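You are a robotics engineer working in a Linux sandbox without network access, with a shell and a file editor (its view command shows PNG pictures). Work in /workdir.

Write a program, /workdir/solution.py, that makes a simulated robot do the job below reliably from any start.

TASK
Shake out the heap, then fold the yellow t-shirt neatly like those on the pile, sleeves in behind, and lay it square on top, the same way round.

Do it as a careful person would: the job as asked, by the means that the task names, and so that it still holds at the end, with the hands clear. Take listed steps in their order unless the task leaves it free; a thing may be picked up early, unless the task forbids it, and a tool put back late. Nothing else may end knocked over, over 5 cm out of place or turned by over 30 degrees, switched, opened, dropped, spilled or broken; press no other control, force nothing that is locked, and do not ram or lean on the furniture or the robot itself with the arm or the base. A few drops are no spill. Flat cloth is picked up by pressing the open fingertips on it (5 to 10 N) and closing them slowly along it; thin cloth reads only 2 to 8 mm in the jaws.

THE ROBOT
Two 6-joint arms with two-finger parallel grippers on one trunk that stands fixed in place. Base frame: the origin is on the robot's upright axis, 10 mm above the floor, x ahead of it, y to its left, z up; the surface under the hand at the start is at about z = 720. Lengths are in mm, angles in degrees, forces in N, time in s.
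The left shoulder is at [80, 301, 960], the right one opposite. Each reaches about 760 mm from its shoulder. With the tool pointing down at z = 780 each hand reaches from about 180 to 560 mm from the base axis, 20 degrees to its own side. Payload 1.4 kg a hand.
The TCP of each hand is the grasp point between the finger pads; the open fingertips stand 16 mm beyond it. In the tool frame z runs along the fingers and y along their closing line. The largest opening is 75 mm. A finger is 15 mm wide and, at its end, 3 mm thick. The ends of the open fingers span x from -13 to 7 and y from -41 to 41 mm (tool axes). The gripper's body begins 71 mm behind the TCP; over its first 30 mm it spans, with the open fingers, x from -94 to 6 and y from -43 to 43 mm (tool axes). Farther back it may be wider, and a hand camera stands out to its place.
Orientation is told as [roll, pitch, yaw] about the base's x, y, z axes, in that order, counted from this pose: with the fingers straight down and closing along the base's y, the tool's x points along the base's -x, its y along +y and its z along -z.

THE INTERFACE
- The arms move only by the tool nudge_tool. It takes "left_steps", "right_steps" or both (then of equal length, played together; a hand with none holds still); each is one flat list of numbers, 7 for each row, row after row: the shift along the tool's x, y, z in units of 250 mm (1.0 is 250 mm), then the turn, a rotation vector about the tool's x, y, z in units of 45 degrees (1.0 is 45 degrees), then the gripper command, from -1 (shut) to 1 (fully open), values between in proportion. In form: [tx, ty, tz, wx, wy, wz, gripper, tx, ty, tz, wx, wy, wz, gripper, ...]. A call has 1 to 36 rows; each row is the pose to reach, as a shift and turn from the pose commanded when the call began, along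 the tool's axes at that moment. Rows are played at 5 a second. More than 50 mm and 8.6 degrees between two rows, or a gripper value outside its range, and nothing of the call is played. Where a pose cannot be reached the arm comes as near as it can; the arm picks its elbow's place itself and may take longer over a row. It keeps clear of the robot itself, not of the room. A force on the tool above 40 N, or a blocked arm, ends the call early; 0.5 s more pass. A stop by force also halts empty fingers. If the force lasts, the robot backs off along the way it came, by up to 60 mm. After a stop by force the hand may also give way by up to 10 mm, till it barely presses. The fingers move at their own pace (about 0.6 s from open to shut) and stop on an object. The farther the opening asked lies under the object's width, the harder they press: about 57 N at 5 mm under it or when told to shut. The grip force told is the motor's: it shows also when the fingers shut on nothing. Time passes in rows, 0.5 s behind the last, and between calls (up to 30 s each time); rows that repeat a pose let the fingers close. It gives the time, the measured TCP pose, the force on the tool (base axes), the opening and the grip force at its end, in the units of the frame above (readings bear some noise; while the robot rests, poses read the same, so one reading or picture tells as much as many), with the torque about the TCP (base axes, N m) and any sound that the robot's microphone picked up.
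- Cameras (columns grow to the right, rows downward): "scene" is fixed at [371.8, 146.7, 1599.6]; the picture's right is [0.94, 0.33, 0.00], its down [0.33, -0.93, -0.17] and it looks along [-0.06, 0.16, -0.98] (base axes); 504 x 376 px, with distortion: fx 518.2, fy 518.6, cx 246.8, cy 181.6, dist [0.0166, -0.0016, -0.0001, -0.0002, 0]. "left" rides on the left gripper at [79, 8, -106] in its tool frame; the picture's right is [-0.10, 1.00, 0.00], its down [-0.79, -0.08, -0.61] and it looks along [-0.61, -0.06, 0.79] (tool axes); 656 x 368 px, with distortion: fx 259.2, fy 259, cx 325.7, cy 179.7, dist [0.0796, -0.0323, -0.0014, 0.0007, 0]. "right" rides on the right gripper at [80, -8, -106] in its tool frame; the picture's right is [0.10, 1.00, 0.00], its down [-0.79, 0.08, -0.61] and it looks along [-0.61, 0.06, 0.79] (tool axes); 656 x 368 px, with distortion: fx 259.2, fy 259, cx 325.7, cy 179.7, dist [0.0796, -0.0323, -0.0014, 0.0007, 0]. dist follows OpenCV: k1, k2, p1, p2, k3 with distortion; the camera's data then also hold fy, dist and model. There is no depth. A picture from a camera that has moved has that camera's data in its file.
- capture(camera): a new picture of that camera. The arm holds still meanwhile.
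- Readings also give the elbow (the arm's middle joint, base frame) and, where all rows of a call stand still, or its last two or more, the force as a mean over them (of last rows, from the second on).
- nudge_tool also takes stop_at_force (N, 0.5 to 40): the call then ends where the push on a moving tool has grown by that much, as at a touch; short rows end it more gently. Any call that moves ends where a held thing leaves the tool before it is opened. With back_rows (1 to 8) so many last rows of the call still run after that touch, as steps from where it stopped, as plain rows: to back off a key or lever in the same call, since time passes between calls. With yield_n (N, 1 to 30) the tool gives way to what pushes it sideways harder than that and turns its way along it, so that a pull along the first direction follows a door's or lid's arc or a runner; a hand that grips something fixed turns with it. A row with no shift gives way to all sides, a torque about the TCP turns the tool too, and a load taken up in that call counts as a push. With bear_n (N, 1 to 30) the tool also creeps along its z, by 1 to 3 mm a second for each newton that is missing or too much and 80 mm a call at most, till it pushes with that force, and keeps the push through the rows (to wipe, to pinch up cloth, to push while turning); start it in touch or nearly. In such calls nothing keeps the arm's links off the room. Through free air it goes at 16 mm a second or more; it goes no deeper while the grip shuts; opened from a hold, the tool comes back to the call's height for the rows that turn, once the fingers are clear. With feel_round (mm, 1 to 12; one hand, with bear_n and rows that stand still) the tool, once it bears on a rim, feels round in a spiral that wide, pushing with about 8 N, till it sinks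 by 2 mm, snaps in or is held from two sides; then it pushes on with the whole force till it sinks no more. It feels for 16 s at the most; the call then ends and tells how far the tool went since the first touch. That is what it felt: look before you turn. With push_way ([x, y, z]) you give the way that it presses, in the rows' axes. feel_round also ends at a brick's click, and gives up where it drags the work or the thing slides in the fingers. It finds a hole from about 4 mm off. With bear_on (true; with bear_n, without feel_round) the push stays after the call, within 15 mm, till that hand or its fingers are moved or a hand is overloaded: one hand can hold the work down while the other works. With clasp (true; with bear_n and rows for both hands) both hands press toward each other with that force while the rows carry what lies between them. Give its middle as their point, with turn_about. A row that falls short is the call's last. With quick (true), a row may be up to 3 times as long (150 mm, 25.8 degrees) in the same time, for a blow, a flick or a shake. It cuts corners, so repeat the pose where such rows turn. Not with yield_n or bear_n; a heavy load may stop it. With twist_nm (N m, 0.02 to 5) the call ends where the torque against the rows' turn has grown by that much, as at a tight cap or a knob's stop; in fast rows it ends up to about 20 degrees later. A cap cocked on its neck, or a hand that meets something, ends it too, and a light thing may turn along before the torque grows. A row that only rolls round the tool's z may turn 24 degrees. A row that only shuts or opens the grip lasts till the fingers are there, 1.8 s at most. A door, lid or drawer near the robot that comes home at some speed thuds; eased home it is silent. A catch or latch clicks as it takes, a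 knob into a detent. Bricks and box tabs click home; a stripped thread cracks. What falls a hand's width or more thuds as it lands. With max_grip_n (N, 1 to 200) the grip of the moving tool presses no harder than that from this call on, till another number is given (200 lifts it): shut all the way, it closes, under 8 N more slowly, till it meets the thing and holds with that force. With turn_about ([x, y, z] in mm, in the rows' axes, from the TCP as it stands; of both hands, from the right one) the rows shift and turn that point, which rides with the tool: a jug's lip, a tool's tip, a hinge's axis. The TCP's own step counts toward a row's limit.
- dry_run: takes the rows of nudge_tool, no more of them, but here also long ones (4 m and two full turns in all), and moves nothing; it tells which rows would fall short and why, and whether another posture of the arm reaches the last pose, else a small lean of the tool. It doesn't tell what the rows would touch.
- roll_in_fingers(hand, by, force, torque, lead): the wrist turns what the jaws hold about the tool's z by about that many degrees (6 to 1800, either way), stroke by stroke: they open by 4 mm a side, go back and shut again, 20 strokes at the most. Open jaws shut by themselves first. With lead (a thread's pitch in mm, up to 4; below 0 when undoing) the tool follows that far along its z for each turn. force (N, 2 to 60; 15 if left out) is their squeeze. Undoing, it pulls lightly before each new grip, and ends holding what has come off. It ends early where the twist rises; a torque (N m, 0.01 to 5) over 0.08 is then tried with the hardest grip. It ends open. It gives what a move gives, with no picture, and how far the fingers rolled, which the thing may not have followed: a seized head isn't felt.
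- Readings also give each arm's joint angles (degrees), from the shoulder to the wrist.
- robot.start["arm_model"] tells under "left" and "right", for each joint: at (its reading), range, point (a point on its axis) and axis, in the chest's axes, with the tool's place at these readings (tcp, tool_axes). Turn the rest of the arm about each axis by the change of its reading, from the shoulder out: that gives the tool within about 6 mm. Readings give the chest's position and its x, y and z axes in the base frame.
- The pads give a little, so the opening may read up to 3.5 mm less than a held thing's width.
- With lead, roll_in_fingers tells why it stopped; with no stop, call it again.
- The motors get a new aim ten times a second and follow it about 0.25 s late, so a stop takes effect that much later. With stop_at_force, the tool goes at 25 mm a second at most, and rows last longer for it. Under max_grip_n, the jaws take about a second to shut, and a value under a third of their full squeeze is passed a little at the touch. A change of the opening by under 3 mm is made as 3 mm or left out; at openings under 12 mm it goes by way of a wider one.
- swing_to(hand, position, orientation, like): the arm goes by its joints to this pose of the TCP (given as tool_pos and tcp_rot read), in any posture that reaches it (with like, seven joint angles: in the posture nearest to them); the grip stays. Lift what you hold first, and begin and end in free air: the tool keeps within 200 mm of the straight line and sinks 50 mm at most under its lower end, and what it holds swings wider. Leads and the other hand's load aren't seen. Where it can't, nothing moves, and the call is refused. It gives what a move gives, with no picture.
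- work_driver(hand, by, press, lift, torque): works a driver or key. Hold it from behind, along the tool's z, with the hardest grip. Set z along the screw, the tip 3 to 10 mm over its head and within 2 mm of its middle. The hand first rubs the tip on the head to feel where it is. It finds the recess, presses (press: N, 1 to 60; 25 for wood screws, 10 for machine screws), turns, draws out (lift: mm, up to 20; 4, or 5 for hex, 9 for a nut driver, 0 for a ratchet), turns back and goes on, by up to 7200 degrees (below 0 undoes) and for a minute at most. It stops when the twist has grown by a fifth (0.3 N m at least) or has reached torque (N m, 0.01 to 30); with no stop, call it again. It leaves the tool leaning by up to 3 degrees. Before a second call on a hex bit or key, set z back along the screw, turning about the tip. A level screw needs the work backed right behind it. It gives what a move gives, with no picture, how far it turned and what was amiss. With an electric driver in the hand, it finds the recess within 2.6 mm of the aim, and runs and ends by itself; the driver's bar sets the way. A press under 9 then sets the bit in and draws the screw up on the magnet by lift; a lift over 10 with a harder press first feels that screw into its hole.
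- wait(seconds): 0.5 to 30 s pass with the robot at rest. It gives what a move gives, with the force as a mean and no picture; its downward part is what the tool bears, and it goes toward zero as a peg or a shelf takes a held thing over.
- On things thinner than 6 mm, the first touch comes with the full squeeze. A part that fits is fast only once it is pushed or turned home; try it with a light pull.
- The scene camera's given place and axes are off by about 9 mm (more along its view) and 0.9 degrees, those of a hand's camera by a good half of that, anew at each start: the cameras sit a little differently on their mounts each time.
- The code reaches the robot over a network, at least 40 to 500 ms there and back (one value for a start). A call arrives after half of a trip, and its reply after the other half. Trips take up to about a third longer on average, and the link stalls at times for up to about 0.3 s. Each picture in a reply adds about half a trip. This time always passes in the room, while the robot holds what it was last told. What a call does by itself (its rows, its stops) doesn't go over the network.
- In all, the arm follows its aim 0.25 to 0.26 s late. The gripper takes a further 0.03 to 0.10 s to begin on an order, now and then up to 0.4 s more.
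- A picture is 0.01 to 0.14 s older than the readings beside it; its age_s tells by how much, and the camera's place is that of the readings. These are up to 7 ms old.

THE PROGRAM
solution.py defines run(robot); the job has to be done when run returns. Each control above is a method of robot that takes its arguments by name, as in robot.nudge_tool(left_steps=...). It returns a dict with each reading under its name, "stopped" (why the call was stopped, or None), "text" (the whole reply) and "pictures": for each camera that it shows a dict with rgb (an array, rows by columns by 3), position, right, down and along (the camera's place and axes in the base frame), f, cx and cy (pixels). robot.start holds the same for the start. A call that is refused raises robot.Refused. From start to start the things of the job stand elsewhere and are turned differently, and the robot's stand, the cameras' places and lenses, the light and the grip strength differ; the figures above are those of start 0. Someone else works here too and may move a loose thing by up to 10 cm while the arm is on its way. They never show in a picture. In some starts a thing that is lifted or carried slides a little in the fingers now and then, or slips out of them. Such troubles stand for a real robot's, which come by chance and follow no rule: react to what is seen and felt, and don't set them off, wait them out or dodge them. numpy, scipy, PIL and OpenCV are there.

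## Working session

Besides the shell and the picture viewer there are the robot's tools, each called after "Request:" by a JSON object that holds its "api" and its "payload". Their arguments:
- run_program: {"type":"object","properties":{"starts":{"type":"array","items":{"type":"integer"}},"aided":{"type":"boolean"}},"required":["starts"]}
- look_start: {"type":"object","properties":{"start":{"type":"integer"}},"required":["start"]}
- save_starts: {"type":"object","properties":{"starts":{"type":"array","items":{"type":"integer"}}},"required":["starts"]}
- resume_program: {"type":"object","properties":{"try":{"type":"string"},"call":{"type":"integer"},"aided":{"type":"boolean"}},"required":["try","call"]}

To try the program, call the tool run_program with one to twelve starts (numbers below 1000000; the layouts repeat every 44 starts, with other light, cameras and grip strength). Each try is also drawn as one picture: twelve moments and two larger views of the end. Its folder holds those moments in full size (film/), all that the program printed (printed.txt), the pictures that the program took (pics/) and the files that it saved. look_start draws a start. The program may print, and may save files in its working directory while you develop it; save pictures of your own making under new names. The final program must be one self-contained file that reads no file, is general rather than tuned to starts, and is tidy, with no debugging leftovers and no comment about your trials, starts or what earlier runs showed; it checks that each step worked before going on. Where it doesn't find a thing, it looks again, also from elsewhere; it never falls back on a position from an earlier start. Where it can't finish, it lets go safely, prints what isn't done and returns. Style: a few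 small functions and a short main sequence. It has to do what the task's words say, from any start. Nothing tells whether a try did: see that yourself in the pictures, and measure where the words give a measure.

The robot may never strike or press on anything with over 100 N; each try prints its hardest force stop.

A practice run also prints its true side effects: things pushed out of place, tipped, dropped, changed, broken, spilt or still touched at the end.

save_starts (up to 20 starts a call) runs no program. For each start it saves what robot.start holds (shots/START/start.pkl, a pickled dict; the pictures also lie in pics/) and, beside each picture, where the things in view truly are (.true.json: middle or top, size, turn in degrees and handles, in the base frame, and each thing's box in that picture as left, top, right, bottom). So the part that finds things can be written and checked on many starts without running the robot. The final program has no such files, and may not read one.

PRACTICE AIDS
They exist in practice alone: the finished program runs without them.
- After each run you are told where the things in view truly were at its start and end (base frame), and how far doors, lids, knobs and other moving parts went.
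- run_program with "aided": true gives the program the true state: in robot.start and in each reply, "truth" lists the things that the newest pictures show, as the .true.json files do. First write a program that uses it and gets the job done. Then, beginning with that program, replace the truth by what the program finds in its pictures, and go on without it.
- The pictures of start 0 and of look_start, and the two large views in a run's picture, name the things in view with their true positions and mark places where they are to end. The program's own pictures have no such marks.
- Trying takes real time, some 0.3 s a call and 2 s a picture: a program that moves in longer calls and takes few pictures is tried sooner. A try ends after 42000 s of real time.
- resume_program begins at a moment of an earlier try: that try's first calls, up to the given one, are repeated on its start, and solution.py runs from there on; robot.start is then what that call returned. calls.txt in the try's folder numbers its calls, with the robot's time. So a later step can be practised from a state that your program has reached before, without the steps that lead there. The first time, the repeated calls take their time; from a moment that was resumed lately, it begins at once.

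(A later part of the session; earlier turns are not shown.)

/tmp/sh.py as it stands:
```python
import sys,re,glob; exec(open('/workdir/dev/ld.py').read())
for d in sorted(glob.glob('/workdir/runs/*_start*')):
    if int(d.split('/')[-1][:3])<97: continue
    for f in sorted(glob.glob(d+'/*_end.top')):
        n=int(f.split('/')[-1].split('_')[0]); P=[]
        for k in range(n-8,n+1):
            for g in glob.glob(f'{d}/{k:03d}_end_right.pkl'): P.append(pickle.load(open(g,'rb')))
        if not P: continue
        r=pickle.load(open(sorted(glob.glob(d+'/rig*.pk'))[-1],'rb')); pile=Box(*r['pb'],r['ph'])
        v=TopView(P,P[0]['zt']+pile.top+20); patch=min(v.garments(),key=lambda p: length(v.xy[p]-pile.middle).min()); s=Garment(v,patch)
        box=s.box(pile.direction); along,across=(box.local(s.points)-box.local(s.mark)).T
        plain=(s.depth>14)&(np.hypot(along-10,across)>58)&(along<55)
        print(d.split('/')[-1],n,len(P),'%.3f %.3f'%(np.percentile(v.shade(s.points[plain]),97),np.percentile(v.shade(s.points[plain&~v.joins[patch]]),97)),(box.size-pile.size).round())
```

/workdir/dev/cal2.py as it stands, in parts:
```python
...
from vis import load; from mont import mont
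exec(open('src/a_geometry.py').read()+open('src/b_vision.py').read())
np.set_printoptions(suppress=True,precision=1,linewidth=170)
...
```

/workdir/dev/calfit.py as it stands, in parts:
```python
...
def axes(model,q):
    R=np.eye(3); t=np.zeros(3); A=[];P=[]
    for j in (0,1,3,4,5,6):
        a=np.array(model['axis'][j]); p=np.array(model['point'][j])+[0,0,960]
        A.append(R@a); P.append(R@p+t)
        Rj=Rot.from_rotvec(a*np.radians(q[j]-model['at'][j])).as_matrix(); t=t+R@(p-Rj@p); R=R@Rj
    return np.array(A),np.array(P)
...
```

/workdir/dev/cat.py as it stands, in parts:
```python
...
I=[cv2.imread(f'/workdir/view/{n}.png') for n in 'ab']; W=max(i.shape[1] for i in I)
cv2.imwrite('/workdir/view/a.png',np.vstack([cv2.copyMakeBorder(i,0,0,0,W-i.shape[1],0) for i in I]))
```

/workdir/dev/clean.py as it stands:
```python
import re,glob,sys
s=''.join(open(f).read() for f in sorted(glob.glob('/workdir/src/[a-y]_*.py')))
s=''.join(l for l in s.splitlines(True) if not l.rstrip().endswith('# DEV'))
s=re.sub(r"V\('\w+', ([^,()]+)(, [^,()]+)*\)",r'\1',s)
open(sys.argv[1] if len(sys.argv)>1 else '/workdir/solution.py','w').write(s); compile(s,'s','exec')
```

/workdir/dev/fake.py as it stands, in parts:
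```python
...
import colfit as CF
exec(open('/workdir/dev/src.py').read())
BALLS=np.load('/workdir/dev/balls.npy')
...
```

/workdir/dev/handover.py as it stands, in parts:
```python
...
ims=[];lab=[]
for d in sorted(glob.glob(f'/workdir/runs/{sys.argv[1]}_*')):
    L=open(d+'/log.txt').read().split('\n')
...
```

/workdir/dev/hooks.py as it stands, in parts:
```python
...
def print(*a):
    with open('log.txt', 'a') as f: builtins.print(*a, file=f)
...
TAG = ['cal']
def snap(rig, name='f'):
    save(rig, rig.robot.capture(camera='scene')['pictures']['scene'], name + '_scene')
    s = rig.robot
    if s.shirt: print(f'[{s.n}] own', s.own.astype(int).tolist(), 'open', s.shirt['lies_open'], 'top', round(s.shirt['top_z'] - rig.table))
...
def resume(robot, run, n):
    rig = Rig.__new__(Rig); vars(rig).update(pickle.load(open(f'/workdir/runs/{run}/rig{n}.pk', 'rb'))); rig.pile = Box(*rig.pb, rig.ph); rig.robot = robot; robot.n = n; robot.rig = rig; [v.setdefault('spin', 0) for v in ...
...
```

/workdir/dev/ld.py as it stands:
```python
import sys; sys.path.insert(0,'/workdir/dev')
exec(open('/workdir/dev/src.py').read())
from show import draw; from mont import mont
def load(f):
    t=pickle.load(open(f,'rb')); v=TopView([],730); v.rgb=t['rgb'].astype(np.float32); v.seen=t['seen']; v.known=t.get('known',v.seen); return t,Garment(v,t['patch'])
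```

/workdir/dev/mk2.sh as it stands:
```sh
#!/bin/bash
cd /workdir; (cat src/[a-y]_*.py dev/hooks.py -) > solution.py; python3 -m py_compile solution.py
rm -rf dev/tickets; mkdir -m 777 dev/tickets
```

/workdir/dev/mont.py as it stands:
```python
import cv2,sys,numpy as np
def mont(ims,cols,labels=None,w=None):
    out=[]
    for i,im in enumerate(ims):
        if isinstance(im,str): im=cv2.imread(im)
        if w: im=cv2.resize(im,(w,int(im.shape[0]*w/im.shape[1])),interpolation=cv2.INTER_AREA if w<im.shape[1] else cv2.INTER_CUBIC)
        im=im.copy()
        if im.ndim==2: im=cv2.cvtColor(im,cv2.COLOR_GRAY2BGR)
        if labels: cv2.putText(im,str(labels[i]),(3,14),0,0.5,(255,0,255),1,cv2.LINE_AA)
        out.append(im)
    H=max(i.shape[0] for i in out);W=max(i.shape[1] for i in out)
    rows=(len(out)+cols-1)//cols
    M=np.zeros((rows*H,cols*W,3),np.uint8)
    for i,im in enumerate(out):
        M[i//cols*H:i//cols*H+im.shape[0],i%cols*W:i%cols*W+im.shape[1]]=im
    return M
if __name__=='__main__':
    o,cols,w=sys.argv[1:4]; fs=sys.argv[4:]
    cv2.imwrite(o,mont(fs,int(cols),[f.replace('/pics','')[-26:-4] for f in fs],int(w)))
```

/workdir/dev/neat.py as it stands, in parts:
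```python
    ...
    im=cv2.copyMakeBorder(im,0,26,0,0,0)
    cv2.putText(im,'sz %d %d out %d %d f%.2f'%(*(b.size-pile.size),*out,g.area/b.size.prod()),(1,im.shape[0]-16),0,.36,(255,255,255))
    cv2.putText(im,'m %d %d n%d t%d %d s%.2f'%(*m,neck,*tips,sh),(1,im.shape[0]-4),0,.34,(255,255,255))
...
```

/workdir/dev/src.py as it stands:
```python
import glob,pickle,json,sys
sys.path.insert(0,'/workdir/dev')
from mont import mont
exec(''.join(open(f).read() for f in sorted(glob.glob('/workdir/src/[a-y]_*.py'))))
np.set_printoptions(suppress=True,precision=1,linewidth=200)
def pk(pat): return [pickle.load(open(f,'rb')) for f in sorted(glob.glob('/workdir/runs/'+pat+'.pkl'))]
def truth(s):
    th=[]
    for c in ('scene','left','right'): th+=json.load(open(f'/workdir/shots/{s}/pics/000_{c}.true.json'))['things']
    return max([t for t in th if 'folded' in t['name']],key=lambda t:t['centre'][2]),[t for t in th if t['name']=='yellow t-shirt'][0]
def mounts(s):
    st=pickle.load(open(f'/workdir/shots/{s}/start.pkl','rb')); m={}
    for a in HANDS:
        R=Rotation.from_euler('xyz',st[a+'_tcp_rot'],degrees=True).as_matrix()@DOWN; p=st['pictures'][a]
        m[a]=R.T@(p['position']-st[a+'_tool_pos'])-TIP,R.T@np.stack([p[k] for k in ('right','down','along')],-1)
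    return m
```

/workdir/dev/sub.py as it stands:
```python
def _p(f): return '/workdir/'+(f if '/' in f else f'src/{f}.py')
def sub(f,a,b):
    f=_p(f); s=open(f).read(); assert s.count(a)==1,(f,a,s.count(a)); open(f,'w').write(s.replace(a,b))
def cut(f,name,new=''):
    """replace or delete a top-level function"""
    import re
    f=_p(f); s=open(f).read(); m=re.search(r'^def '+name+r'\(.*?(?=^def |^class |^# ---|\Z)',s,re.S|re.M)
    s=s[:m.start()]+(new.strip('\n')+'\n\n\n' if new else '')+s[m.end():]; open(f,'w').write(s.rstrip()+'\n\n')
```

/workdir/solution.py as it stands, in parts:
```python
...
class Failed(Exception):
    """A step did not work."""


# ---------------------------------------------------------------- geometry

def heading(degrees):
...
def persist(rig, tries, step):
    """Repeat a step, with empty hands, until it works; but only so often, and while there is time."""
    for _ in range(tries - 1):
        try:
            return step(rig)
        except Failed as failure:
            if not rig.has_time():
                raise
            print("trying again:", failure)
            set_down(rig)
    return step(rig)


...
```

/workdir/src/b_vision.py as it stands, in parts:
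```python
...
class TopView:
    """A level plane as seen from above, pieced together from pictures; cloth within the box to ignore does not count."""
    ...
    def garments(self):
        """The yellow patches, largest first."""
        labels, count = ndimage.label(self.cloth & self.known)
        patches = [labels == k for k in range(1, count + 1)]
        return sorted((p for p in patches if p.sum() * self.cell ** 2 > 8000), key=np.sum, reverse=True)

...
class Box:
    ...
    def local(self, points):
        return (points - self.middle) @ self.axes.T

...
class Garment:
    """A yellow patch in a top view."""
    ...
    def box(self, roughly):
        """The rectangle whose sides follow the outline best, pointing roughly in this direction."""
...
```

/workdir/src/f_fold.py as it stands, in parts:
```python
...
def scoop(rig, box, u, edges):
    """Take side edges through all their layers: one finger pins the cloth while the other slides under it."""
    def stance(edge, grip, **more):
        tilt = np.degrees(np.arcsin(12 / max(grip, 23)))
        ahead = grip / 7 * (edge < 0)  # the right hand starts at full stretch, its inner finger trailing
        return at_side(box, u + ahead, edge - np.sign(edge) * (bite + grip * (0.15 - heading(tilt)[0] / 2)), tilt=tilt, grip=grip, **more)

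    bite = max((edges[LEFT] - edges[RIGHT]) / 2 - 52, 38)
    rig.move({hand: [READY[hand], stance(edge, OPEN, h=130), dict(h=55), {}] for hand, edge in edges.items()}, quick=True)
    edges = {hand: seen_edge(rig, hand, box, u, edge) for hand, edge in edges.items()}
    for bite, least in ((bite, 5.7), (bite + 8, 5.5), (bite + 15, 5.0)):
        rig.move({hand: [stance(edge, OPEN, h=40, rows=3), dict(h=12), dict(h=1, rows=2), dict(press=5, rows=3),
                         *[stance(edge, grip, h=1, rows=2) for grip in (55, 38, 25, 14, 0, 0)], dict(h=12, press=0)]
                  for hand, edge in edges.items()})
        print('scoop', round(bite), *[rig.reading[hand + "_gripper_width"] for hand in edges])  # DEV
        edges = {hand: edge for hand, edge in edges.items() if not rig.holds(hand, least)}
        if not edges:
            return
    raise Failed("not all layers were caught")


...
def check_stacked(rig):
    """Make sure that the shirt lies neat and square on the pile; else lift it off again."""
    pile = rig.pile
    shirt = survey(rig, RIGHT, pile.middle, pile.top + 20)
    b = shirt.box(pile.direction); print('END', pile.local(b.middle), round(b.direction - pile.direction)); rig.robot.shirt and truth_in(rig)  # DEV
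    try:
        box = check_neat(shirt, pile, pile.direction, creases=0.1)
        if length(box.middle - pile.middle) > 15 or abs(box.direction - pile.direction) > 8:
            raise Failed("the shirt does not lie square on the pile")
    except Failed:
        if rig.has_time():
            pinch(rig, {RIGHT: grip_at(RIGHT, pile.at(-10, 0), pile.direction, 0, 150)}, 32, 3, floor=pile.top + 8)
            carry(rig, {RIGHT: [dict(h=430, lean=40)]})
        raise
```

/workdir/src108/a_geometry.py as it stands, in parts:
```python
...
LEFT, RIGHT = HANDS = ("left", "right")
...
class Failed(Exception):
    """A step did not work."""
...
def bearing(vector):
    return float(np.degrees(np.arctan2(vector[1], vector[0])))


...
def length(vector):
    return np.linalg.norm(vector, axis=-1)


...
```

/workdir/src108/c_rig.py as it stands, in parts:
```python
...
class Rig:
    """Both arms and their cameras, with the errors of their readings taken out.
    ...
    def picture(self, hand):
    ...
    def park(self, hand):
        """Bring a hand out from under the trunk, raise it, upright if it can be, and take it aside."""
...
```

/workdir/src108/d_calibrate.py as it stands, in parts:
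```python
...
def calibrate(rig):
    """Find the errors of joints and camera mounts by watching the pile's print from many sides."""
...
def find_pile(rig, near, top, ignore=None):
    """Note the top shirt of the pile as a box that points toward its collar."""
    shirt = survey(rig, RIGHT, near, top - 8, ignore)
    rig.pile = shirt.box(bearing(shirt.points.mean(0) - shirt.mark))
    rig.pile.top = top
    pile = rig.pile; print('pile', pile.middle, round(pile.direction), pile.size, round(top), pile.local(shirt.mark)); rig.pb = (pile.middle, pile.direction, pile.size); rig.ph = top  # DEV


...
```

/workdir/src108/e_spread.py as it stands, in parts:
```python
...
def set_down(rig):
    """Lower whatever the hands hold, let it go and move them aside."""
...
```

```bash
cd /workdir; sed -i 's/<97: continue/<108: continue/' /tmp/sh.py; python3 /tmp/sh.py | head -80; grep -E '^scoop' runs/108_*/log.txt | head -40
```

```text
108_start108 271 2 0.062 0.059 [6. 3.]
108_start109 304 2 0.062 0.060 [2. 8.]
108_start110 312 2 0.058 0.059 [-10.  11.]
108_start111 309 3 0.057 0.048 [-2. 10.]
108_start112 282 2 0.052 0.046 [-8. -2.]
108_start113 265 2 0.054 0.054 [-1.  5.]
108_start114 295 2 0.055 0.054 [6. 7.]
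108_start147 365 3 0.056 0.049 [-0.  7.]
108_start179 274 2 0.107 0.062 [-1.  2.]
108_start179 539 2 0.072 0.056 [6. 0.]
108_start180 265 2 0.108 0.116 [7. 3.]
108_start184 487 2 0.050 0.050 [-7. 14.]
108_start187 264 2 0.070 0.072 [1. 5.]
runs/108_start108/log.txt:scoop 42 8.6 8.4
runs/108_start109/log.txt:scoop 43 8.4 7.3
runs/108_start110/log.txt:scoop 46 7.5 8.4
runs/108_start111/log.txt:scoop 45 6.7 6.4
runs/108_start112/log.txt:scoop 42 4.9 5.9
runs/108_start112/log.txt:scoop 50 6.6
runs/108_start113/log.txt:scoop 44 7.0 8.0
runs/108_start114/log.txt:scoop 50 7.8 8.3
runs/108_start147/log.txt:scoop 42 8.8 6.3
runs/108_start179/log.txt:scoop 45 8.0 7.0
runs/108_start179/log.txt:scoop 46 6.4 4.8
runs/108_start179/log.txt:scoop 54 8.6
runs/108_start180/log.txt:scoop 42 5.9 8.0
runs/108_start184/log.txt:scoop 49 8.0 8.0
runs/108_start187/log.txt:scoop 48 9.2 7.6
```

```bash
cd /workdir; diff -r src src108 | head -40
```

```text
diff -r src/b_vision.py src108/b_vision.py
37,38c37,38
<         slant, source = np.full(points.shape[:2], np.inf), np.zeros(points.shape[:2], np.uint8)
<         for number, picture in enumerate(pictures):
---
>         slant = np.full(points.shape[:2], np.inf)
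>         for picture in pictures:
44c44
<             slant[better], source[better] = own[better], number
---
>             slant[better] = own[better]
46d45
<         self.joins = cv2.morphologyEx(source, cv2.MORPH_GRADIENT, np.ones((11, 11))) > 0
diff -r src/f_fold.py src108/f_fold.py
176c176
<     plain = (shirt.depth > 14) & (np.hypot(along - 10, across) > 58) & (along < 55) & ~shirt.view.joins[shirt.patch]
---
>     plain = (shirt.depth > 14) & (np.hypot(along - 10, across) > 58) & (along < 55)
```

```bash
cd /workdir; python3 - <<'E'
exec(open('dev/sub.py').read())
sub('f_fold',"((bite, 5.7), (bite + 8, 5.5), (bite + 15, 5.0))","((bite, 6.2), (bite + 8, 6.0), (bite + 15, 5.5))")
sub('f_fold',"creases=0.1)","creases=0.09)")
sub('f_fold',"32, 3, floor=pile.top + 8)","44, 4.5, least=1.7, floor=pile.top)")
E
cat dev/main_lay.py; cat dev/main.py; grep -n -A22 'CHECKPOINT end' runs/108_start180/log.txt | cut -c1-150 | head -5;  grep -n -A12 '^END' runs/108_start180/log.txt | cut -c1-170 | head -30; grep -h -A9 '^END' runs/101_start103/log.txt runs/102_start143/log.txt runs/108_start179/log.txt | cut -c1-150 | head -60; grep -h '^pile' runs/108_start180/log.txt runs/101_start103/log.txt runs/102_start143/log.txt runs/108_start179/log.txt
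```

```text
def main(robot):
    CASES = [('102_start138', 224), ('102_start143', 227), ('102_start136', 224), ('102_start135', 231), ('101_start65', 271), ('102_start141', 254)]
    def off(c):
        r = pickle.load(open(f'/workdir/runs/{c[0]}/rig{c[1]}.pk', 'rb'))['reading']
        return length(np.array(r['right_joint angles']) - robot.start['right_joint angles'])
    case = min(CASES, key=off); print('CASE', case, off(case)); rig = resume(robot, *case); TAG[0] = 'across'
    Rig.has_time = lambda s: False
    lay_on_pile(rig, *take_packet(rig)); stage(rig, 'end'); pat(rig)
    try: check_stacked(rig)
    except Failed as f: print('again:', f)
    inspect(rig, RIGHT, rig.pile.middle, 'end'); rig.park(RIGHT)
def main(robot, limit=4200):
    SEED[0] = str(robot.start['right_tool_pos']); LIMIT[0] = limit
    real_run(robot); rig = robot.rig
    inspect(rig, RIGHT, rig.pile.middle, 'end'); rig.park(RIGHT)
206:CHECKPOINT end 245
207-[246 t=374 w=1998] R [ 365 -167  110] l1 e[-1  5 -1] g74.9 
208-[247 t=377 w=2022] R [ 365 -172  109] l-0 e[-1  1 -2] g74.9 
209-[248 t=378 w=2026] R [361 -91 110] l1 e[-1  2 -1] g74.9 
210-[249 t=381 w=2046] R [359 -93 107] l-0 e[-3 -1 -3] g74.9 
226:END [-8.3  2.2] 5
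227-neat [11.  5.] [-7.  7.] [10.  7.] 123 0.11
228-[266 t=408 w=2237] R [ 309 -139  102] l1 e[ 5 -3  3] g31.5 
229-[267 t=414 w=2301] R [ 303 -139   64] l-0 e[-1 -3 -2] g0.0 
230-[268 t=419 w=2357] R [ 309 -137   64] l-1 e[-1 -1 -2] g0.0 
231-[269 t=423 w=2396] R [ 318 -136   64] l-1 e[-2  0 -2] g0.0 
232-trying again: the cloth was not caught
233-[270 t=425 w=2405] L [229 639 222] l10 e[-1 -1  1] g49.7 R [ 319 -136   64] l-0 e[-1 -1 -2] g50.4 
234-[271 t=426 w=2406] L [229 639 222] l10 e[-1 -1  1] g74.5 
235-[273 t=429 w=2409] R [ 291 -480  244] l10 e[1 0 3] g74.9 
236-CHECKPOINT spread 274
237-[275 t=431 w=2410] R [ 291 -481  242] l10 e[ 1 -1  1] g74.9 
238-[277 t=434 w=2411] L [465 273 337] l-18 e[-2 -3 -9] g74.5 
END [ 0.5 -2. ] -3
neat [ 2. 10.] [-10.  -3.] [10.  7.] 115 0.3
[273 t=390 w=2067] R [284 -64  99] l0 e[1 0 3] g32.0 
[274 t=396 w=2120] R [281 -66  60] l-0 e[-2 -2 -3] g0.0 
[275 t=400 w=2164] R [287 -68  60] l-0 e[-1 -2 -3] g2.2 
[276 t=402 w=2186] R [288 -69 435] l39 e[-1 -3 -1] g2.2 
trying again: the folded shirt is not smooth
[277 t=403 w=2193] L [229 642 219] l10 e[-1  2 -2] g74.9 
[279 t=408 w=2227] R [349 256  81] l40 e[1 1 5] g2.2 
[280 t=410 w=2240] L [229 640 220] l10 e[-1  0 -2] g50.0 R [347 255  77] l40 e[-1  0  1] g50.0 
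--
END [ 1.3 -5.4] -1
neat [-1. 14.] [-13.  -8.] [9. 4.] 116 0.06
[725 t=1147 w=4743] L [229 641 220] l10 e[-1  1 -2] g50.0 R [198  84 341] l-18 e[-1  0  0] g50.0 
[726 t=1148 w=4744] L [229 641 220] l10 e[-1  1 -2] g74.9 
[728 t=1152 w=4745] R [ 292 -482  241] l10 e[ 2 -2 -1] g74.9 
[730 t=1155 w=4747] R [352  15 326] l-17 e[-4  3 -3] g74.9 
[732 t=1156 w=4748] R [326 -32 329] l-17 e[-2  2  0] g74.9 
[734 t=1157 w=4749] R [271 -57 328] l-18 e[-1  2 -1] g74.9 
[736 t=1158 w=4750] R [372 -67 326] l-18 e[ 0 -1 -3] g74.9 
[738 t=1159 w=4751] R [293  19 329] l-18 e[-1  0  0] g74.9 
--
END [-5.2 -1.2] -1
neat [2. 0.] [ -7. -10.] [8. 5.] 116 0.22
[271 t=428 w=2134] R [299 -90  93] l0 e[ 2 -2  3] g32.0 
[272 t=433 w=2191] R [296 -91  54] l-0 e[-2 -2 -3] g1.9 
[273 t=436 w=2214] R [298 -91 433] l39 e[ 0 -2 -4] g1.9 
trying again: the folded shirt is not smooth
[274 t=437 w=2221] L [228 641 220] l10 e[-2  1 -2] g74.9 
[276 t=442 w=2253] R [348 257  81] l40 e[0 2 4] g1.9 
[277 t=444 w=2267] L [229 641 221] l10 e[-1  1  0] g50.2 R [348 256  76] l40 e[ 0  1 -1] g49.9 
[278 t=446 w=2275] L [229 641 221] l10 e[-1  1  0] g74.9 
--
END [-1.   5.7] 0
neat [11.  2.] [-22.  -6.] [12.  6.] 131 0.06
[799 t=1433 w=6449] L [228 642 220] l10 e[-2  2 -1] g49.9 R [384 -51 339] l-18 e[ 0  0 -2] g49.9 
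[800 t=1434 w=6449] L [229 642 220] l10 e[-2  2 -1] g74.9 
[802 t=1437 w=6451] R [ 294 -481  240] l10 e[ 4 -1 -2] g74.9 
[804 t=1440 w=6452] R [378  -6 325] l-18 e[-2  7 -4] g74.9 
[806 t=1442 w=6454] R [349 -52 328] l-18 e[1 3 0] g74.9 
[808 t=1443 w=6455] R [291 -73 328] l-18 e[ 1  3 -1] g74.9 
[810 t=1444 w=6456] R [390 -95 326] l-18 e[ 0 -3 -2] g74.9 
[812 t=1446 w=6457] R [318  -1 326] l-18 e[ 0 -1 -2] g74.9 
--
END [-4.5  2.4] 1
neat [4. 4.] [-8. -1.] [9. 4.] 110 0.11
[275 t=453 w=2366] R [ 377 -202   98] l0 e[ 0 -2  1] g32.6 
[276 t=458 w=2420] R [ 375 -202   61] l-1 e[-2 -2 -4] g1.9 
[277 t=461 w=2442] R [ 375 -201  434] l39 e[-2 -1 -3] g1.9 
trying again: the folded shirt is not smooth
[278 t=462 w=2448] L [229 642 221] l10 e[-1  2 -1] g74.6 
[280 t=468 w=2489] R [350 257  82] l41 e[2 2 5] g1.9 
[281 t=479 w=2572] L [229 639 221] l10 e[-1 -1 -1] g49.6 R [348 257  80] l40 e[0 2 4] g50.6 
[282 t=481 w=2580] L [230 641 220] l10 e[ 0  1 -1] g74.6 
--
END [-5.1  1.1] -1
neat [11.  3.] [-2.  2.] [12.  4.] 110 0.07
[540 t=965 w=4340] L [229 640 220] l10 e[-1  0 -2] g50.2 R [404 -79 340] l-18 e[ 0  1 -1] g49.6 
[541 t=966 w=4340] L [230 640 220] l10 e[ 0  0 -2] g74.9 
[543 t=969 w=4342] R [ 292 -480  243] l10 e[2 0 1] g74.6 
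pile [ 312.  -135.1] 3 [213.8 177.9] 34 [-36.3  -2.8]
pile [ 313.9 -135.3] 3 [209.5 176. ] 46 [-36.   -0.6]
pile [291.1 -67. ] -18 [214.  179.6] 34 [-32.9   1. ]
pile [292.5 -67. ] -18 [212.9 176.9] 43 [-34.3   0.5]
pile [293.1 -67.3] -18 [213.8 177.1] 43 [-34.9   0.6]
pile [306.5 -89.3] -4 [214.  177.9] 43 [-34.6  -1.2]
pile [307.3 -89.6] -5 [211.8 176.7] 37 [-35.2  -3.2]
pile [307.1 -89.7] -4 [211.  176.3] 37 [-33.2  -0.9]
pile [ 386.4 -198. ] 12 [212.2 180.8] 41 [-33.7  -2.9]
pile [ 386.7 -198.1] 12 [207.4 178.2] 44 [-33.2   1. ]
pile [ 386.1 -197.8] 12 [207.3 178.6] 44 [-33.1  -1.3]
```

```bash
cd /workdir
dev/mk2.sh <<'E'
def main(robot):
    rig = resume(robot, '108_start180', 245); TAG[0] = 'end'
    global check_neat
    def check_neat(*a, **k): raise Failed('forced')
    snap(rig, 'before')
    try: check_stacked(rig)
    except Failed as f: print('again:', f)
    snap(rig, 'up'); set_down(rig); snap(rig, 'down'); find_pile(rig, rig.pile.middle, rig.pile.top); rig.park(RIGHT)
E
sed -n 243,248p runs/108_start180/calls.txt | cut -c1-120; df -h /workdir | tail -1
```

```text
243 369.9 s nudge_tool
244 372.6 s nudge_tool
245 373.4 s swing_to
246 374.5 s nudge_tool
247 377.2 s nudge_tool
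248 378.0 s nudge_tool
/dev/vda        252G   16G   66G  20% /
```

Request:
{"api": "resume_program", "payload": {"try": "108_start180", "call": 245}}

```text
start 180: the program ran to its end; ended at 410 s after 24 calls; force stops 0; side effects: none; picture: runs/109_start180/film.png
truly, at the start (base frame, mm): yellow t-shirt middle [438.0, 285.0, 753.0], its own corners (two of the hem, then the upper outer ends) [[433.0, 364.0, 722.0], [442.0, 292.0, 722.0], [340.0, 235.0, 722.0], [514.0, 340.0, 722.0]], the middle of its top edge [416.0, 201.0, 726.0], 20% lying open; folded yellow t-shirt middle [342.0, -133.0, 752.0], turned -87.0 degrees; folded yellow t-shirt middle [353.0, -128.0, 731.0], turned -90.0 degrees
truly, at the end (base frame, mm): yellow t-shirt middle [365.0, 260.0, 759.0], its own corners (two of the hem, then the upper outer ends) [[348.0, 267.0, 722.0], [346.0, 161.0, 724.0], [363.0, 259.0, 783.0], [366.0, 286.0, 722.0]], the middle of its top edge [356.0, 313.0, 765.0], 15% lying open; folded yellow t-shirt middle [342.0, -131.0, 752.0], turned -87.0 degrees; folded yellow t-shirt middle [354.0, -126.0, 731.0], turned -89.0 degrees
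```

```bash
cd /workdir; cut -c1-170 runs/109_start180/log.txt | head -30; python3 dev/clean.py /tmp/clean.py; python3 - <<'E'
import ast,re,collections
s=open('/tmp/clean.py').read(); t=ast.parse(s)
names=collections.Counter(re.findall(r'[A-Za-z_]\w*',s))
for n in ast.walk(t):
    if isinstance(n,(ast.FunctionDef,ast.ClassDef)) and names[n.name]<2: print('unused def',n.name)
for n in t.body:
    if isinstance(n,ast.Assign):
        for x in ast.walk(n):
            if isinstance(x,ast.Name) and isinstance(x.ctx,ast.Store) and names[x.id]<2: print('unused const',x.id)
for f in ast.walk(t):
    if isinstance(f,ast.FunctionDef):
        st={x.id for x in ast.walk(f) if isinstance(x,ast.Name) and isinstance(x.ctx,ast.Store)}|{a.arg for a in f.args.args}
        ld={x.id for x in ast.walk(f) if isinstance(x,ast.Name) and isinstance(x.ctx,ast.Load)}
        if st-ld-{'_','self'}: print(f.name,st-ld-{'_','self'})
import builtins
glob={x.id for n in t.body for x in ast.walk(n) if isinstance(x,ast.Name) and isinstance(x.ctx,ast.Store)}|{n.name for n in ast.walk(t) if isinstance(n,(ast.FunctionDef,ast.ClassDef))}|{a.arg for a in ast.walk(t) if isinstance(a,ast.arg)}|set(dir(builtins))|{(a.asname or a.name) for n in t.body if isinstance(n,(ast.Import,ast.ImportFrom)) for a in n.names}
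print({x.id for x in ast.walk(t) if isinstance(x,ast.Name)}-glob)
print(len(s.splitlines()), max(map(len,s.splitlines())), re.findall(r'print\(.*',s))
E
```

```text
[247 t=376 w=2] R [330   2 338] l-18 e[-2 -3 -9] g74.9 
[249 t=377 w=3] R [414 -98 345] l-18 e[ 0 -3 -1] g74.9 
[250] survey end area 38596 print 0.306 
END [-6.   1.1] 5
[251 t=380 w=8] R [ 305 -135   94] l0 e[1 1 3] g43.8 
[252 t=385 w=62] R [ 303 -138   55] l-0 e[-1 -2 -3] g3.5 
[253 t=388 w=84] R [ 303 -139  431] l39 e[-1 -3 -6] g3.5 
again: forced
[255 t=389 w=92] L [229 639 223] l10 e[-1 -1  1] g74.5 
[257 t=394 w=123] R [351 255  84] l41 e[ 3 -1  8] g3.5 
[258 t=396 w=135] L [229 639 223] l10 e[-1 -1  2] g49.7 R [349 254  80] l40 e[ 1 -1  3] g50.4 
[259 t=398 w=143] L [229 639 223] l10 e[-1 -1  1] g74.5 
[261 t=402 w=160] R [ 293 -480  244] l10 e[3 0 2] g72.4 
[264 t=405 w=162] R [334   7 345] l-17 e[ 1  3 -2] g72.4 
[266 t=406 w=163] R [416 -95 345] l-18 e[ 3  0 -1] g72.4 
[267] survey end area 36820 print 0.317 
pile [ 313.9 -133.2] 4 [209.  174.9] 46 [-34.   -0.6]
[268 t=409 w=165] R [ 294 -477  245] l10 e[4 3 3] g72.4 
unused def run
{'refusal', 'failure'}
1141 139 ['print(self, box):', 'print(rig):', 'print(rig)', 'print("trying again:", failure)', 'print(body) for patch in view.garments()[:1])', 'print(Box(place.at(170, 0), place.direction, (220, 160)))', 'print("starting afresh:", failure)', 'print("trying again:", failure)', 'print(box) or abs(box.local(shirt.mark)[1]) > 20 or along[abs(across) < 12].max() < 90:', 'print("The shirt does not lie neatly folded on the pile:", failure)']
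```

```bash
cd /workdir; python3 - <<'E'
exec(open('dev/sub.py').read())
sub('a_geometry','''    """A step did not work."""
''','''    """A step did not work."""


SETBACKS = (Failed, ValueError)  # the latter comes of measuring cloth where there is none
''')
sub('e_spread',"""            return step(rig)
        except Failed as failure:""","""            return step(rig)
        except SETBACKS as failure:""")
sub('g_main',"except Failed as failure:","except SETBACKS as failure:")
E
python3 dev/clean.py; grep -c DEV solution.py; tail -25 solution.py; rm -rf src110; cp -r src src110
```

```text
0
            carry(rig, {RIGHT: [dict(h=430, lean=40)]})
        raise


# ---------------------------------------------------------------- the job

def fold_and_stack(rig):
    shirt = spread(rig)
    shirt = fold_side(rig, shirt, -1)
    shirt = draw_near(rig, shirt)
    shirt = fold_side(rig, shirt, 1)
    fold_across(rig, shirt)
    lay_on_pile(rig, *persist(rig, 2, take_packet))
    pat(rig)
    check_stacked(rig)


def run(robot):
    rig = Rig(robot)
    try:
        persist(rig, 3, prepare)
        persist(rig, 9, fold_and_stack)
    except SETBACKS as failure:
        print("The shirt does not lie neatly folded on the pile:", failure)
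    set_down(rig)
```

Request:
{"api": "run_program", "payload": {"starts": [115,116,117,118,119,144,146,176,178,181,183,185]}}

```text
start 115: the program ran to its end; ended at 412 s after 271 calls; force stops 0; side effects: none; picture: runs/110_start115/film.png
truly, at the start (base frame, mm): yellow t-shirt middle [451.0, 153.0, 770.0], its own corners (two of the hem, then the upper outer ends) [[455.0, 232.0, 740.0], [456.0, 160.0, 740.0], [348.0, 115.0, 740.0], [533.0, 199.0, 740.0]], the middle of its top edge [420.0, 72.0, 744.0], 20% lying open; folded yellow t-shirt middle [337.0, -181.0, 770.0], turned -86.0 degrees; folded yellow t-shirt middle [349.0, -171.0, 749.0], turned -88.0 degrees
truly, at the end (base frame, mm): yellow t-shirt middle [329.0, -177.0, 794.0], its own corners (two of the hem, then the upper outer ends) [[396.0, -149.0, 796.0], [368.0, -223.0, 800.0], [372.0, -146.0, 803.0], [312.0, -156.0, 799.0]], the middle of its top edge [441.0, -169.0, 782.0], 28% lying open; folded yellow t-shirt middle [337.0, -181.0, 770.0], turned -86.0 degrees; folded yellow t-shirt middle [349.0, -170.0, 749.0], turned -88.0 degrees

start 116: the program ran to its end; ended at 784 s after 443 calls; force stops 0; side effects: none; picture: runs/110_start116/film.png
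truly, at the start (base frame, mm): yellow t-shirt middle [420.0, 307.0, 755.0], its own corners (two of the hem, then the upper outer ends) [[424.0, 228.0, 725.0], [416.0, 300.0, 725.0], [519.0, 355.0, 725.0], [343.0, 253.0, 725.0]], the middle of its top edge [444.0, 390.0, 728.0], 20% lying open; folded yellow t-shirt middle [337.0, -32.0, 755.0], turned -74.0 degrees; folded yellow t-shirt middle [347.0, -21.0, 733.0], turned -77.0 degrees
truly, at the end (base frame, mm): yellow t-shirt middle [320.0, -28.0, 778.0], its own corners (two of the hem, then the upper outer ends) [[392.0, 5.0, 778.0], [374.0, -28.0, 773.0], [352.0, 15.0, 789.0], [302.0, -15.0, 781.0]], the middle of its top edge [431.0, -4.0, 767.0], 28% lying open

start 117: the program ran to its end; ended at 1212 s after 731 calls; force stops 0; side effects: none; picture: runs/110_start117/film.png
truly, at the start (base frame, mm): yellow t-shirt middle [406.0, 302.0, 752.0], its own corners (two of the hem, then the upper outer ends) [[412.0, 223.0, 722.0], [402.0, 295.0, 722.0], [504.0, 353.0, 721.0], [330.0, 246.0, 721.0]], the middle of its top edge [427.0, 386.0, 725.0], 20% lying open; folded yellow t-shirt middle [342.0, -90.0, 751.0], turned -106.0 degrees; folded yellow t-shirt middle [352.0, -89.0, 730.0], turned -108.0 degrees
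truly, at the end (base frame, mm): yellow t-shirt middle [330.0, -84.0, 775.0], its own corners (two of the hem, then the upper outer ends) [[396.0, -105.0, 771.0], [372.0, -118.0, 770.0], [371.0, -56.0, 777.0], [326.0, -42.0, 784.0]], the middle of its top edge [436.0, -121.0, 763.0], 29% lying open
trying again: not all layers were caught
trying again: the folded shirt is not of the pile's size

start 118: the program ran to its end; ended at 445 s after 269 calls; force stops 0; side effects: none; picture: runs/110_start118/film.png
truly, at the start (base frame, mm): yellow t-shirt middle [441.0, 252.0, 764.0], its own corners (two of the hem, then the upper outer ends) [[439.0, 331.0, 734.0], [446.0, 259.0, 734.0], [341.0, 206.0, 733.0], [520.0, 304.0, 733.0]], the middle of its top edge [416.0, 169.0, 737.0], 20% lying open; folded yellow t-shirt middle [338.0, -32.0, 763.0], turned -95.0 degrees; folded yellow t-shirt middle [348.0, -31.0, 742.0], turned -97.0 degrees
truly, at the end (base frame, mm): yellow t-shirt middle [321.0, -26.0, 787.0], its own corners (two of the hem, then the upper outer ends) [[393.0, -19.0, 785.0], [373.0, -45.0, 785.0], [349.0, -7.0, 790.0], [303.0, 16.0, 783.0]], the middle of its top edge [427.0, -42.0, 775.0], 27% lying open

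start 119: the program ran to its end; ended at 404 s after 268 calls; force stops 0; side effects: none; picture: runs/110_start119/film.png
truly, at the start (base frame, mm): yellow t-shirt middle [417.0, 286.0, 765.0], its own corners (two of the hem, then the upper outer ends) [[413.0, 365.0, 735.0], [421.0, 293.0, 735.0], [317.0, 238.0, 734.0], [494.0, 339.0, 734.0]], the middle of its top edge [393.0, 203.0, 738.0], 20% lying open; folded yellow t-shirt middle [359.0, -18.0, 765.0], turned -95.0 degrees; folded yellow t-shirt middle [368.0, -18.0, 743.0], turned -97.0 degrees
truly, at the end (base frame, mm): yellow t-shirt middle [346.0, -17.0, 787.0], its own corners (two of the hem, then the upper outer ends) [[438.0, -4.0, 785.0], [421.0, -62.0, 785.0], [387.0, 8.0, 788.0], [341.0, -5.0, 780.0]], the middle of its top edge [453.0, -28.0, 778.0], 29% lying open

start 144: the program ran to its end; ended at 775 s after 495 calls; force stops 0; side effects: none; picture: runs/110_start144/film.png
truly, at the start (base frame, mm): yellow t-shirt middle [444.0, 323.0, 754.0], its own corners (two of the hem, then the upper outer ends) [[447.0, 244.0, 724.0], [439.0, 316.0, 724.0], [542.0, 372.0, 723.0], [366.0, 270.0, 723.0]], the middle of its top edge [467.0, 407.0, 727.0], 20% lying open; folded yellow t-shirt middle [362.0, 49.0, 753.0], turned -116.0 degrees; folded yellow t-shirt middle [371.0, 53.0, 732.0], turned -119.0 degrees
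truly, at the end (base frame, mm): yellow t-shirt middle [353.0, 54.0, 777.0], its own corners (two of the hem, then the upper outer ends) [[427.0, 56.0, 781.0], [393.0, 25.0, 772.0], [416.0, 88.0, 790.0], [356.0, 76.0, 779.0]], the middle of its top edge [459.0, 8.0, 765.0], 28% lying open

start 146: the program ran to its end; ended at 461 s after 286 calls; force stops 0; side effects: none; picture: runs/110_start146/film.png
truly, at the start (base frame, mm): yellow t-shirt middle [369.0, 302.0, 768.0], its own corners (two of the hem, then the upper outer ends) [[376.0, 223.0, 737.0], [365.0, 295.0, 737.0], [466.0, 354.0, 737.0], [294.0, 245.0, 737.0]], the middle of its top edge [389.0, 387.0, 741.0], 20% lying open; folded yellow t-shirt middle [344.0, -106.0, 767.0], turned -87.0 degrees; folded yellow t-shirt middle [354.0, -102.0, 746.0], turned -90.0 degrees; laundry basket middle [639.0, -44.0, 778.0], turned -92.0 degrees
truly, at the end (base frame, mm): yellow t-shirt middle [329.0, -113.0, 790.0], its own corners (two of the hem, then the upper outer ends) [[391.0, -92.0, 789.0], [371.0, -122.0, 787.0], [364.0, -83.0, 799.0], [320.0, -99.0, 786.0]], the middle of its top edge [445.0, -113.0, 779.0], 29% lying open

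start 176: the program ran to its end; ended at 423 s after 267 calls; force stops 0; side effects: none; picture: runs/110_start176/film.png
truly, at the start (base frame, mm): yellow t-shirt middle [441.0, 305.0, 763.0], its own corners (two of the hem, then the upper outer ends) [[438.0, 384.0, 733.0], [445.0, 312.0, 733.0], [341.0, 258.0, 733.0], [519.0, 358.0, 733.0]], the middle of its top edge [416.0, 222.0, 736.0], 20% lying open; folded yellow t-shirt middle [356.0, -78.0, 763.0], turned -105.0 degrees; folded yellow t-shirt middle [366.0, -79.0, 741.0], turned -108.0 degrees
truly, at the end (base frame, mm): yellow t-shirt middle [333.0, -77.0, 787.0], its own corners (two of the hem, then the upper outer ends) [[403.0, -88.0, 783.0], [369.0, -85.0, 785.0], [391.0, -56.0, 797.0], [329.0, -58.0, 782.0]], the middle of its top edge [440.0, -103.0, 775.0], 27% lying open

start 178: the program ran to its end; ended at 439 s after 287 calls; force stops 0; side effects: none; picture: runs/110_start178/film.png
truly, at the start (base frame, mm): yellow t-shirt middle [433.0, 175.0, 757.0], its own corners (two of the hem, then the upper outer ends) [[429.0, 96.0, 726.0], [428.0, 168.0, 726.0], [536.0, 213.0, 726.0], [351.0, 129.0, 726.0]], the middle of its top edge [465.0, 256.0, 730.0], 20% lying open; folded yellow t-shirt middle [338.0, -150.0, 756.0], turned -115.0 degrees; folded yellow t-shirt middle [348.0, -148.0, 735.0], turned -118.0 degrees
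truly, at the end (base frame, mm): yellow t-shirt middle [329.0, -146.0, 779.0], its own corners (two of the hem, then the upper outer ends) [[410.0, -153.0, 777.0], [331.0, -195.0, 780.0], [390.0, -131.0, 792.0], [325.0, -137.0, 774.0]], the middle of its top edge [429.0, -187.0, 768.0], 28% lying open; folded yellow t-shirt middle [339.0, -149.0, 756.0], turned -115.0 degrees; folded yellow t-shirt middle [349.0, -148.0, 735.0], turned -118.0 degrees

start 181: the program ran to its end; ended at 397 s after 268 calls; force stops 0; side effects: none; picture: runs/110_start181/film.png
truly, at the start (base frame, mm): yellow t-shirt middle [407.0, 230.0, 758.0], its own corners (two of the hem, then the upper outer ends) [[403.0, 309.0, 727.0], [412.0, 237.0, 727.0], [309.0, 182.0, 727.0], [484.0, 285.0, 727.0]], the middle of its top edge [384.0, 147.0, 731.0], 20% lying open; folded yellow t-shirt middle [347.0, -103.0, 757.0], turned -89.0 degrees; folded yellow t-shirt middle [357.0, -99.0, 736.0], turned -91.0 degrees
truly, at the end (base frame, mm): yellow t-shirt middle [337.0, -104.0, 782.0], its own corners (two of the hem, then the upper outer ends) [[402.0, -74.0, 779.0], [363.0, -119.0, 784.0], [376.0, -70.0, 794.0], [318.0, -82.0, 787.0]], the middle of its top edge [441.0, -92.0, 769.0], 28% lying open; folded yellow t-shirt middle [347.0, -103.0, 757.0], turned -89.0 degrees

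start 183: the program ran to its end; ended at 441 s after 293 calls; force stops 0; side effects: none; picture: runs/110_start183/film.png
truly, at the start (base frame, mm): yellow t-shirt middle [401.0, 321.0, 754.0], its own corners (two of the hem, then the upper outer ends) [[406.0, 242.0, 723.0], [397.0, 314.0, 723.0], [499.0, 371.0, 723.0], [324.0, 266.0, 723.0]], the middle of its top edge [423.0, 405.0, 727.0], 20% lying open; folded yellow t-shirt middle [319.0, -70.0, 753.0], turned -103.0 degrees; folded yellow t-shirt middle [329.0, -70.0, 732.0], turned -105.0 degrees
truly, at the end (base frame, mm): yellow t-shirt middle [307.0, -64.0, 777.0], its own corners (two of the hem, then the upper outer ends) [[385.0, -59.0, 773.0], [331.0, -79.0, 773.0], [350.0, -56.0, 787.0], [315.0, -54.0, 772.0]], the middle of its top edge [416.0, -83.0, 765.0], 28% lying open

start 185: the program ran to its end; ended at 617 s after 314 calls; force stops 0; side effects: none; picture: runs/110_start185/film.png
truly, at the start (base frame, mm): yellow t-shirt middle [476.0, 313.0, 761.0], its own corners (two of the hem, then the upper outer ends) [[478.0, 234.0, 731.0], [472.0, 306.0, 731.0], [576.0, 358.0, 730.0], [397.0, 261.0, 730.0]], the middle of its top edge [502.0, 396.0, 734.0], 20% lying open; folded yellow t-shirt middle [403.0, -84.0, 760.0], turned -103.0 degrees; folded yellow t-shirt middle [413.0, -87.0, 739.0], turned -106.0 degrees
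truly, at the end (base frame, mm): yellow t-shirt middle [392.0, -76.0, 783.0], its own corners (two of the hem, then the upper outer ends) [[472.0, -83.0, 781.0], [424.0, -104.0, 783.0], [444.0, -60.0, 780.0], [379.0, -38.0, 791.0]], the middle of its top edge [503.0, -99.0, 772.0], 29% lying open
```

```bash
cd /workdir; ls runs/110_start115 runs/110_start115/film; ls runs/110_start115/pics | tail -8; cat runs/110_start115/pics/$(ls runs/110_start115/pics | grep json | tail -1); for d in runs/110_*; do echo $d $(cat $d/printed.txt | head -5); done
```

```text
runs/110_start115:
calls.txt
film
film.png
pics
printed.txt
solution.py

runs/110_start115/film:
00_0s.png
01_22s.png
02_43s.png
03_68s.png
04_90s.png
05_117s.png
06_141s.png
07_183s.png
08_231s.png
09_286s.png
10_339s.png
11_412s.png
274_left.json
274_left.png
275_right.json
275_right.png
304_right.json
304_right.png
306_right.json
306_right.png
{"position": [399.4, -195.4, 1232.6], "right": [-0.7983, -0.4107, -0.4406], "down": [-0.5441, 0.8054, 0.235], "along": [0.2584, 0.4273, -0.8664], "f": 259.2, "cx": 325.7, "cy": 179.7, "fy": 259.0, "dist": [0.0796, -0.0323, -0.0014, 0.0007, 0], "model": "radial", "age_s": 0.115}runs/110_start115
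runs/110_start116
runs/110_start117 trying again: not all layers were caught trying again: the folded shirt is not of the pile's size
runs/110_start118
runs/110_start119
runs/110_start144
runs/110_start146
runs/110_start176
runs/110_start178
runs/110_start181
runs/110_start183
runs/110_start185
```

View /workdir/runs/110_start176/film.png

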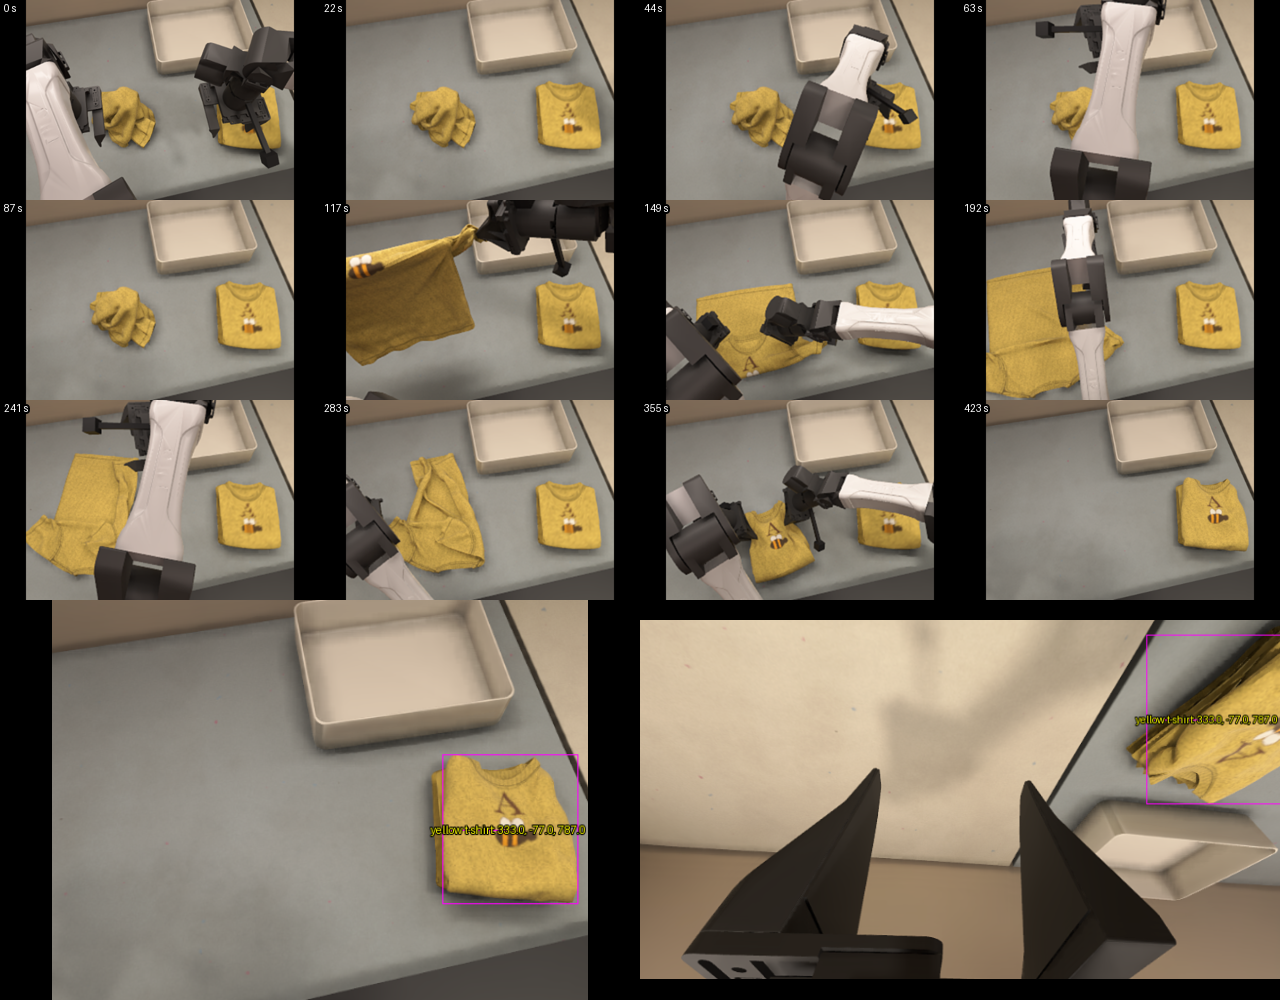

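```bash
cd /workdir; cat > dev/judge.py <<'E'
# judge.py run ncols : measure the ends of a CLEAN run from pics/ (offline calibration)
import sys,re,glob,os; exec(open('/workdir/dev/src.py').read())
import builtins
def print(*a): pass
ims=[];lab=[]
M=mounts(0)
for d in sorted(glob.glob(f'/workdir/runs/{sys.argv[1]}_*'),key=lambda d:int(d.split('start')[-1])):
    fs=sorted([f for f in glob.glob(d+'/pics/*.json') if 'scene' not in f and 'true' not in f and '/000_' not in f],key=lambda f:int(f.split('/')[-1].split('_')[0]))
    rig=Rig.__new__(Rig); rig.table=730.; rig.pile=None; rig.error={h:np.zeros(15) for h in HANDS}; rig.mount=M
    def pic(f):
        j={k:(np.array(v) if isinstance(v,list) else v) for k,v in json.load(open(f)).items()}; j['rgb']=cv2.imread(f[:-4]+'png')[:,:,::-1].copy()
        h=LEFT if 'left' in f else RIGHT
        class R:
            def capture(s,camera): return {'pictures':{camera:j}}
        rig.robot=R(); return rig.picture(h)
    it=iter(fs); rig.look=lambda hand,**k: pic(next(it)); rig.park=lambda h:None; rig.read_state=lambda:None
    try: mark=calibrate(rig)
    except Failed: mark=calibrate(rig)
    hs=''.join('L' if 'left' in f else 'R' for f in fs); m=re.search('(R+)LR(R+)$',hs)
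    if not m: builtins.print(d,'no end pictures'); continue
    G=[]
    for k,z in ((1,-8),(2,14)):
        v=TopView([pic(f) for f in fs[slice(*m.span(k))]],mark[2]+z); G.append(Garment(v,min(v.garments(),key=lambda p:length(v.xy[p]-mark[:2]).min())))
    p,g=G; pile=p.box(bearing(p.points.mean(0)-p.mark)); b=g.box(pile.direction)
    edges=np.r_[pile.local(b.middle)+b.size/2-pile.size/2,-pile.local(b.middle)+b.size/2-pile.size/2]
    out=(abs(b.local(g.outline))-b.size/2).max(0); ext=np.ptp(b.local(g.outline),axis=0)-np.ptp(pile.local(p.outline),axis=0)
    builtins.print(d.split('/')[-1],'size-pile',(b.size-pile.size).round(),'extent',ext.round(),'edges',edges.round(),'turn',round(b.direction-pile.direction),'out',out.round(),'mark',b.local(g.mark).round())
    k=1.25; uu,vv=np.meshgrid(np.arange(140,-140,-k),np.arange(128,-128,-k),indexing='ij')
    P=(pile.middle+uu[...,None]*pile.axes[0]+vv[...,None]*pile.axes[1]-g.view.low)/2
    im=cv2.remap(g.view.rgb.astype(np.uint8),P[...,::-1].astype(np.float32),None,cv2.INTER_CUBIC)[...,::-1].copy()
    q=(([140,128]-pile.local(p.outline))/k).round().astype(int); im[q[::2,0],q[::2,1]]=(255,0,0)
    ims.append(im); lab.append(d.split('/')[-1].replace('_start','/'))
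cv2.imwrite('/workdir/view/a.png',mont(ims,int(sys.argv[2]),lab))
E
python3 dev/judge.py 110 6 2>&1 | head -30
```

```text
110_start115 size-pile [ 2. 10.] extent [ 1. 12.] edges [ 5.  8. -3.  3.] turn 2 out [8. 3.] mark [-20.  -4.]
110_start116 size-pile [5. 8.] extent [ 6. 10.] edges [-2. 10.  7. -2.] turn 0 out [12.  5.] mark [-21.  -5.]
110_start117 size-pile [ 3. 17.] extent [ 9. 18.] edges [-0. 10.  4.  8.] turn 3 out [15.  4.] mark [-17.  -2.]
110_start118 size-pile [1. 4.] extent [2. 5.] edges [-5.  4.  7. -0.] turn 2 out [10.  4.] mark [-13. -11.]
110_start119 size-pile [-3. 20.] extent [-4. 21.] edges [-5.  9.  2. 11.] turn 0 out [8. 4.] mark [-19.  -3.]
110_start144 size-pile [4. 3.] extent [ 2. -2.] edges [ 2. -2.  2.  5.] turn 2 out [9. 7.] mark [-11. -12.]
110_start146 size-pile [11.  9.] extent [ 9. 11.] edges [ 1. -0.  9.  9.] turn 2 out [7. 4.] mark [-16.  -7.]
110_start176 size-pile [10.  4.] extent [8. 5.] edges [-2. -2. 11.  7.] turn 0 out [8. 5.] mark [-8. -4.]
110_start178 size-pile [3. 9.] extent [ 3. 15.] edges [1. 1. 2. 7.] turn -1 out [11.  7.] mark [-7.  0.]
110_start181 size-pile [ 2. 11.] extent [ 7. 17.] edges [ 2.  2. -0.  8.] turn 3 out [13.  7.] mark [-12.  -1.]
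110_start183 size-pile [ 3. 12.] extent [ 5. 17.] edges [-3.  7.  6.  5.] turn 1 out [11.  8.] mark [-9.  2.]
110_start185 size-pile [ 6. 20.] extent [ 8. 24.] edges [ 2. 13.  4.  7.] turn 1 out [11.  6.] mark [-11.   3.]
```

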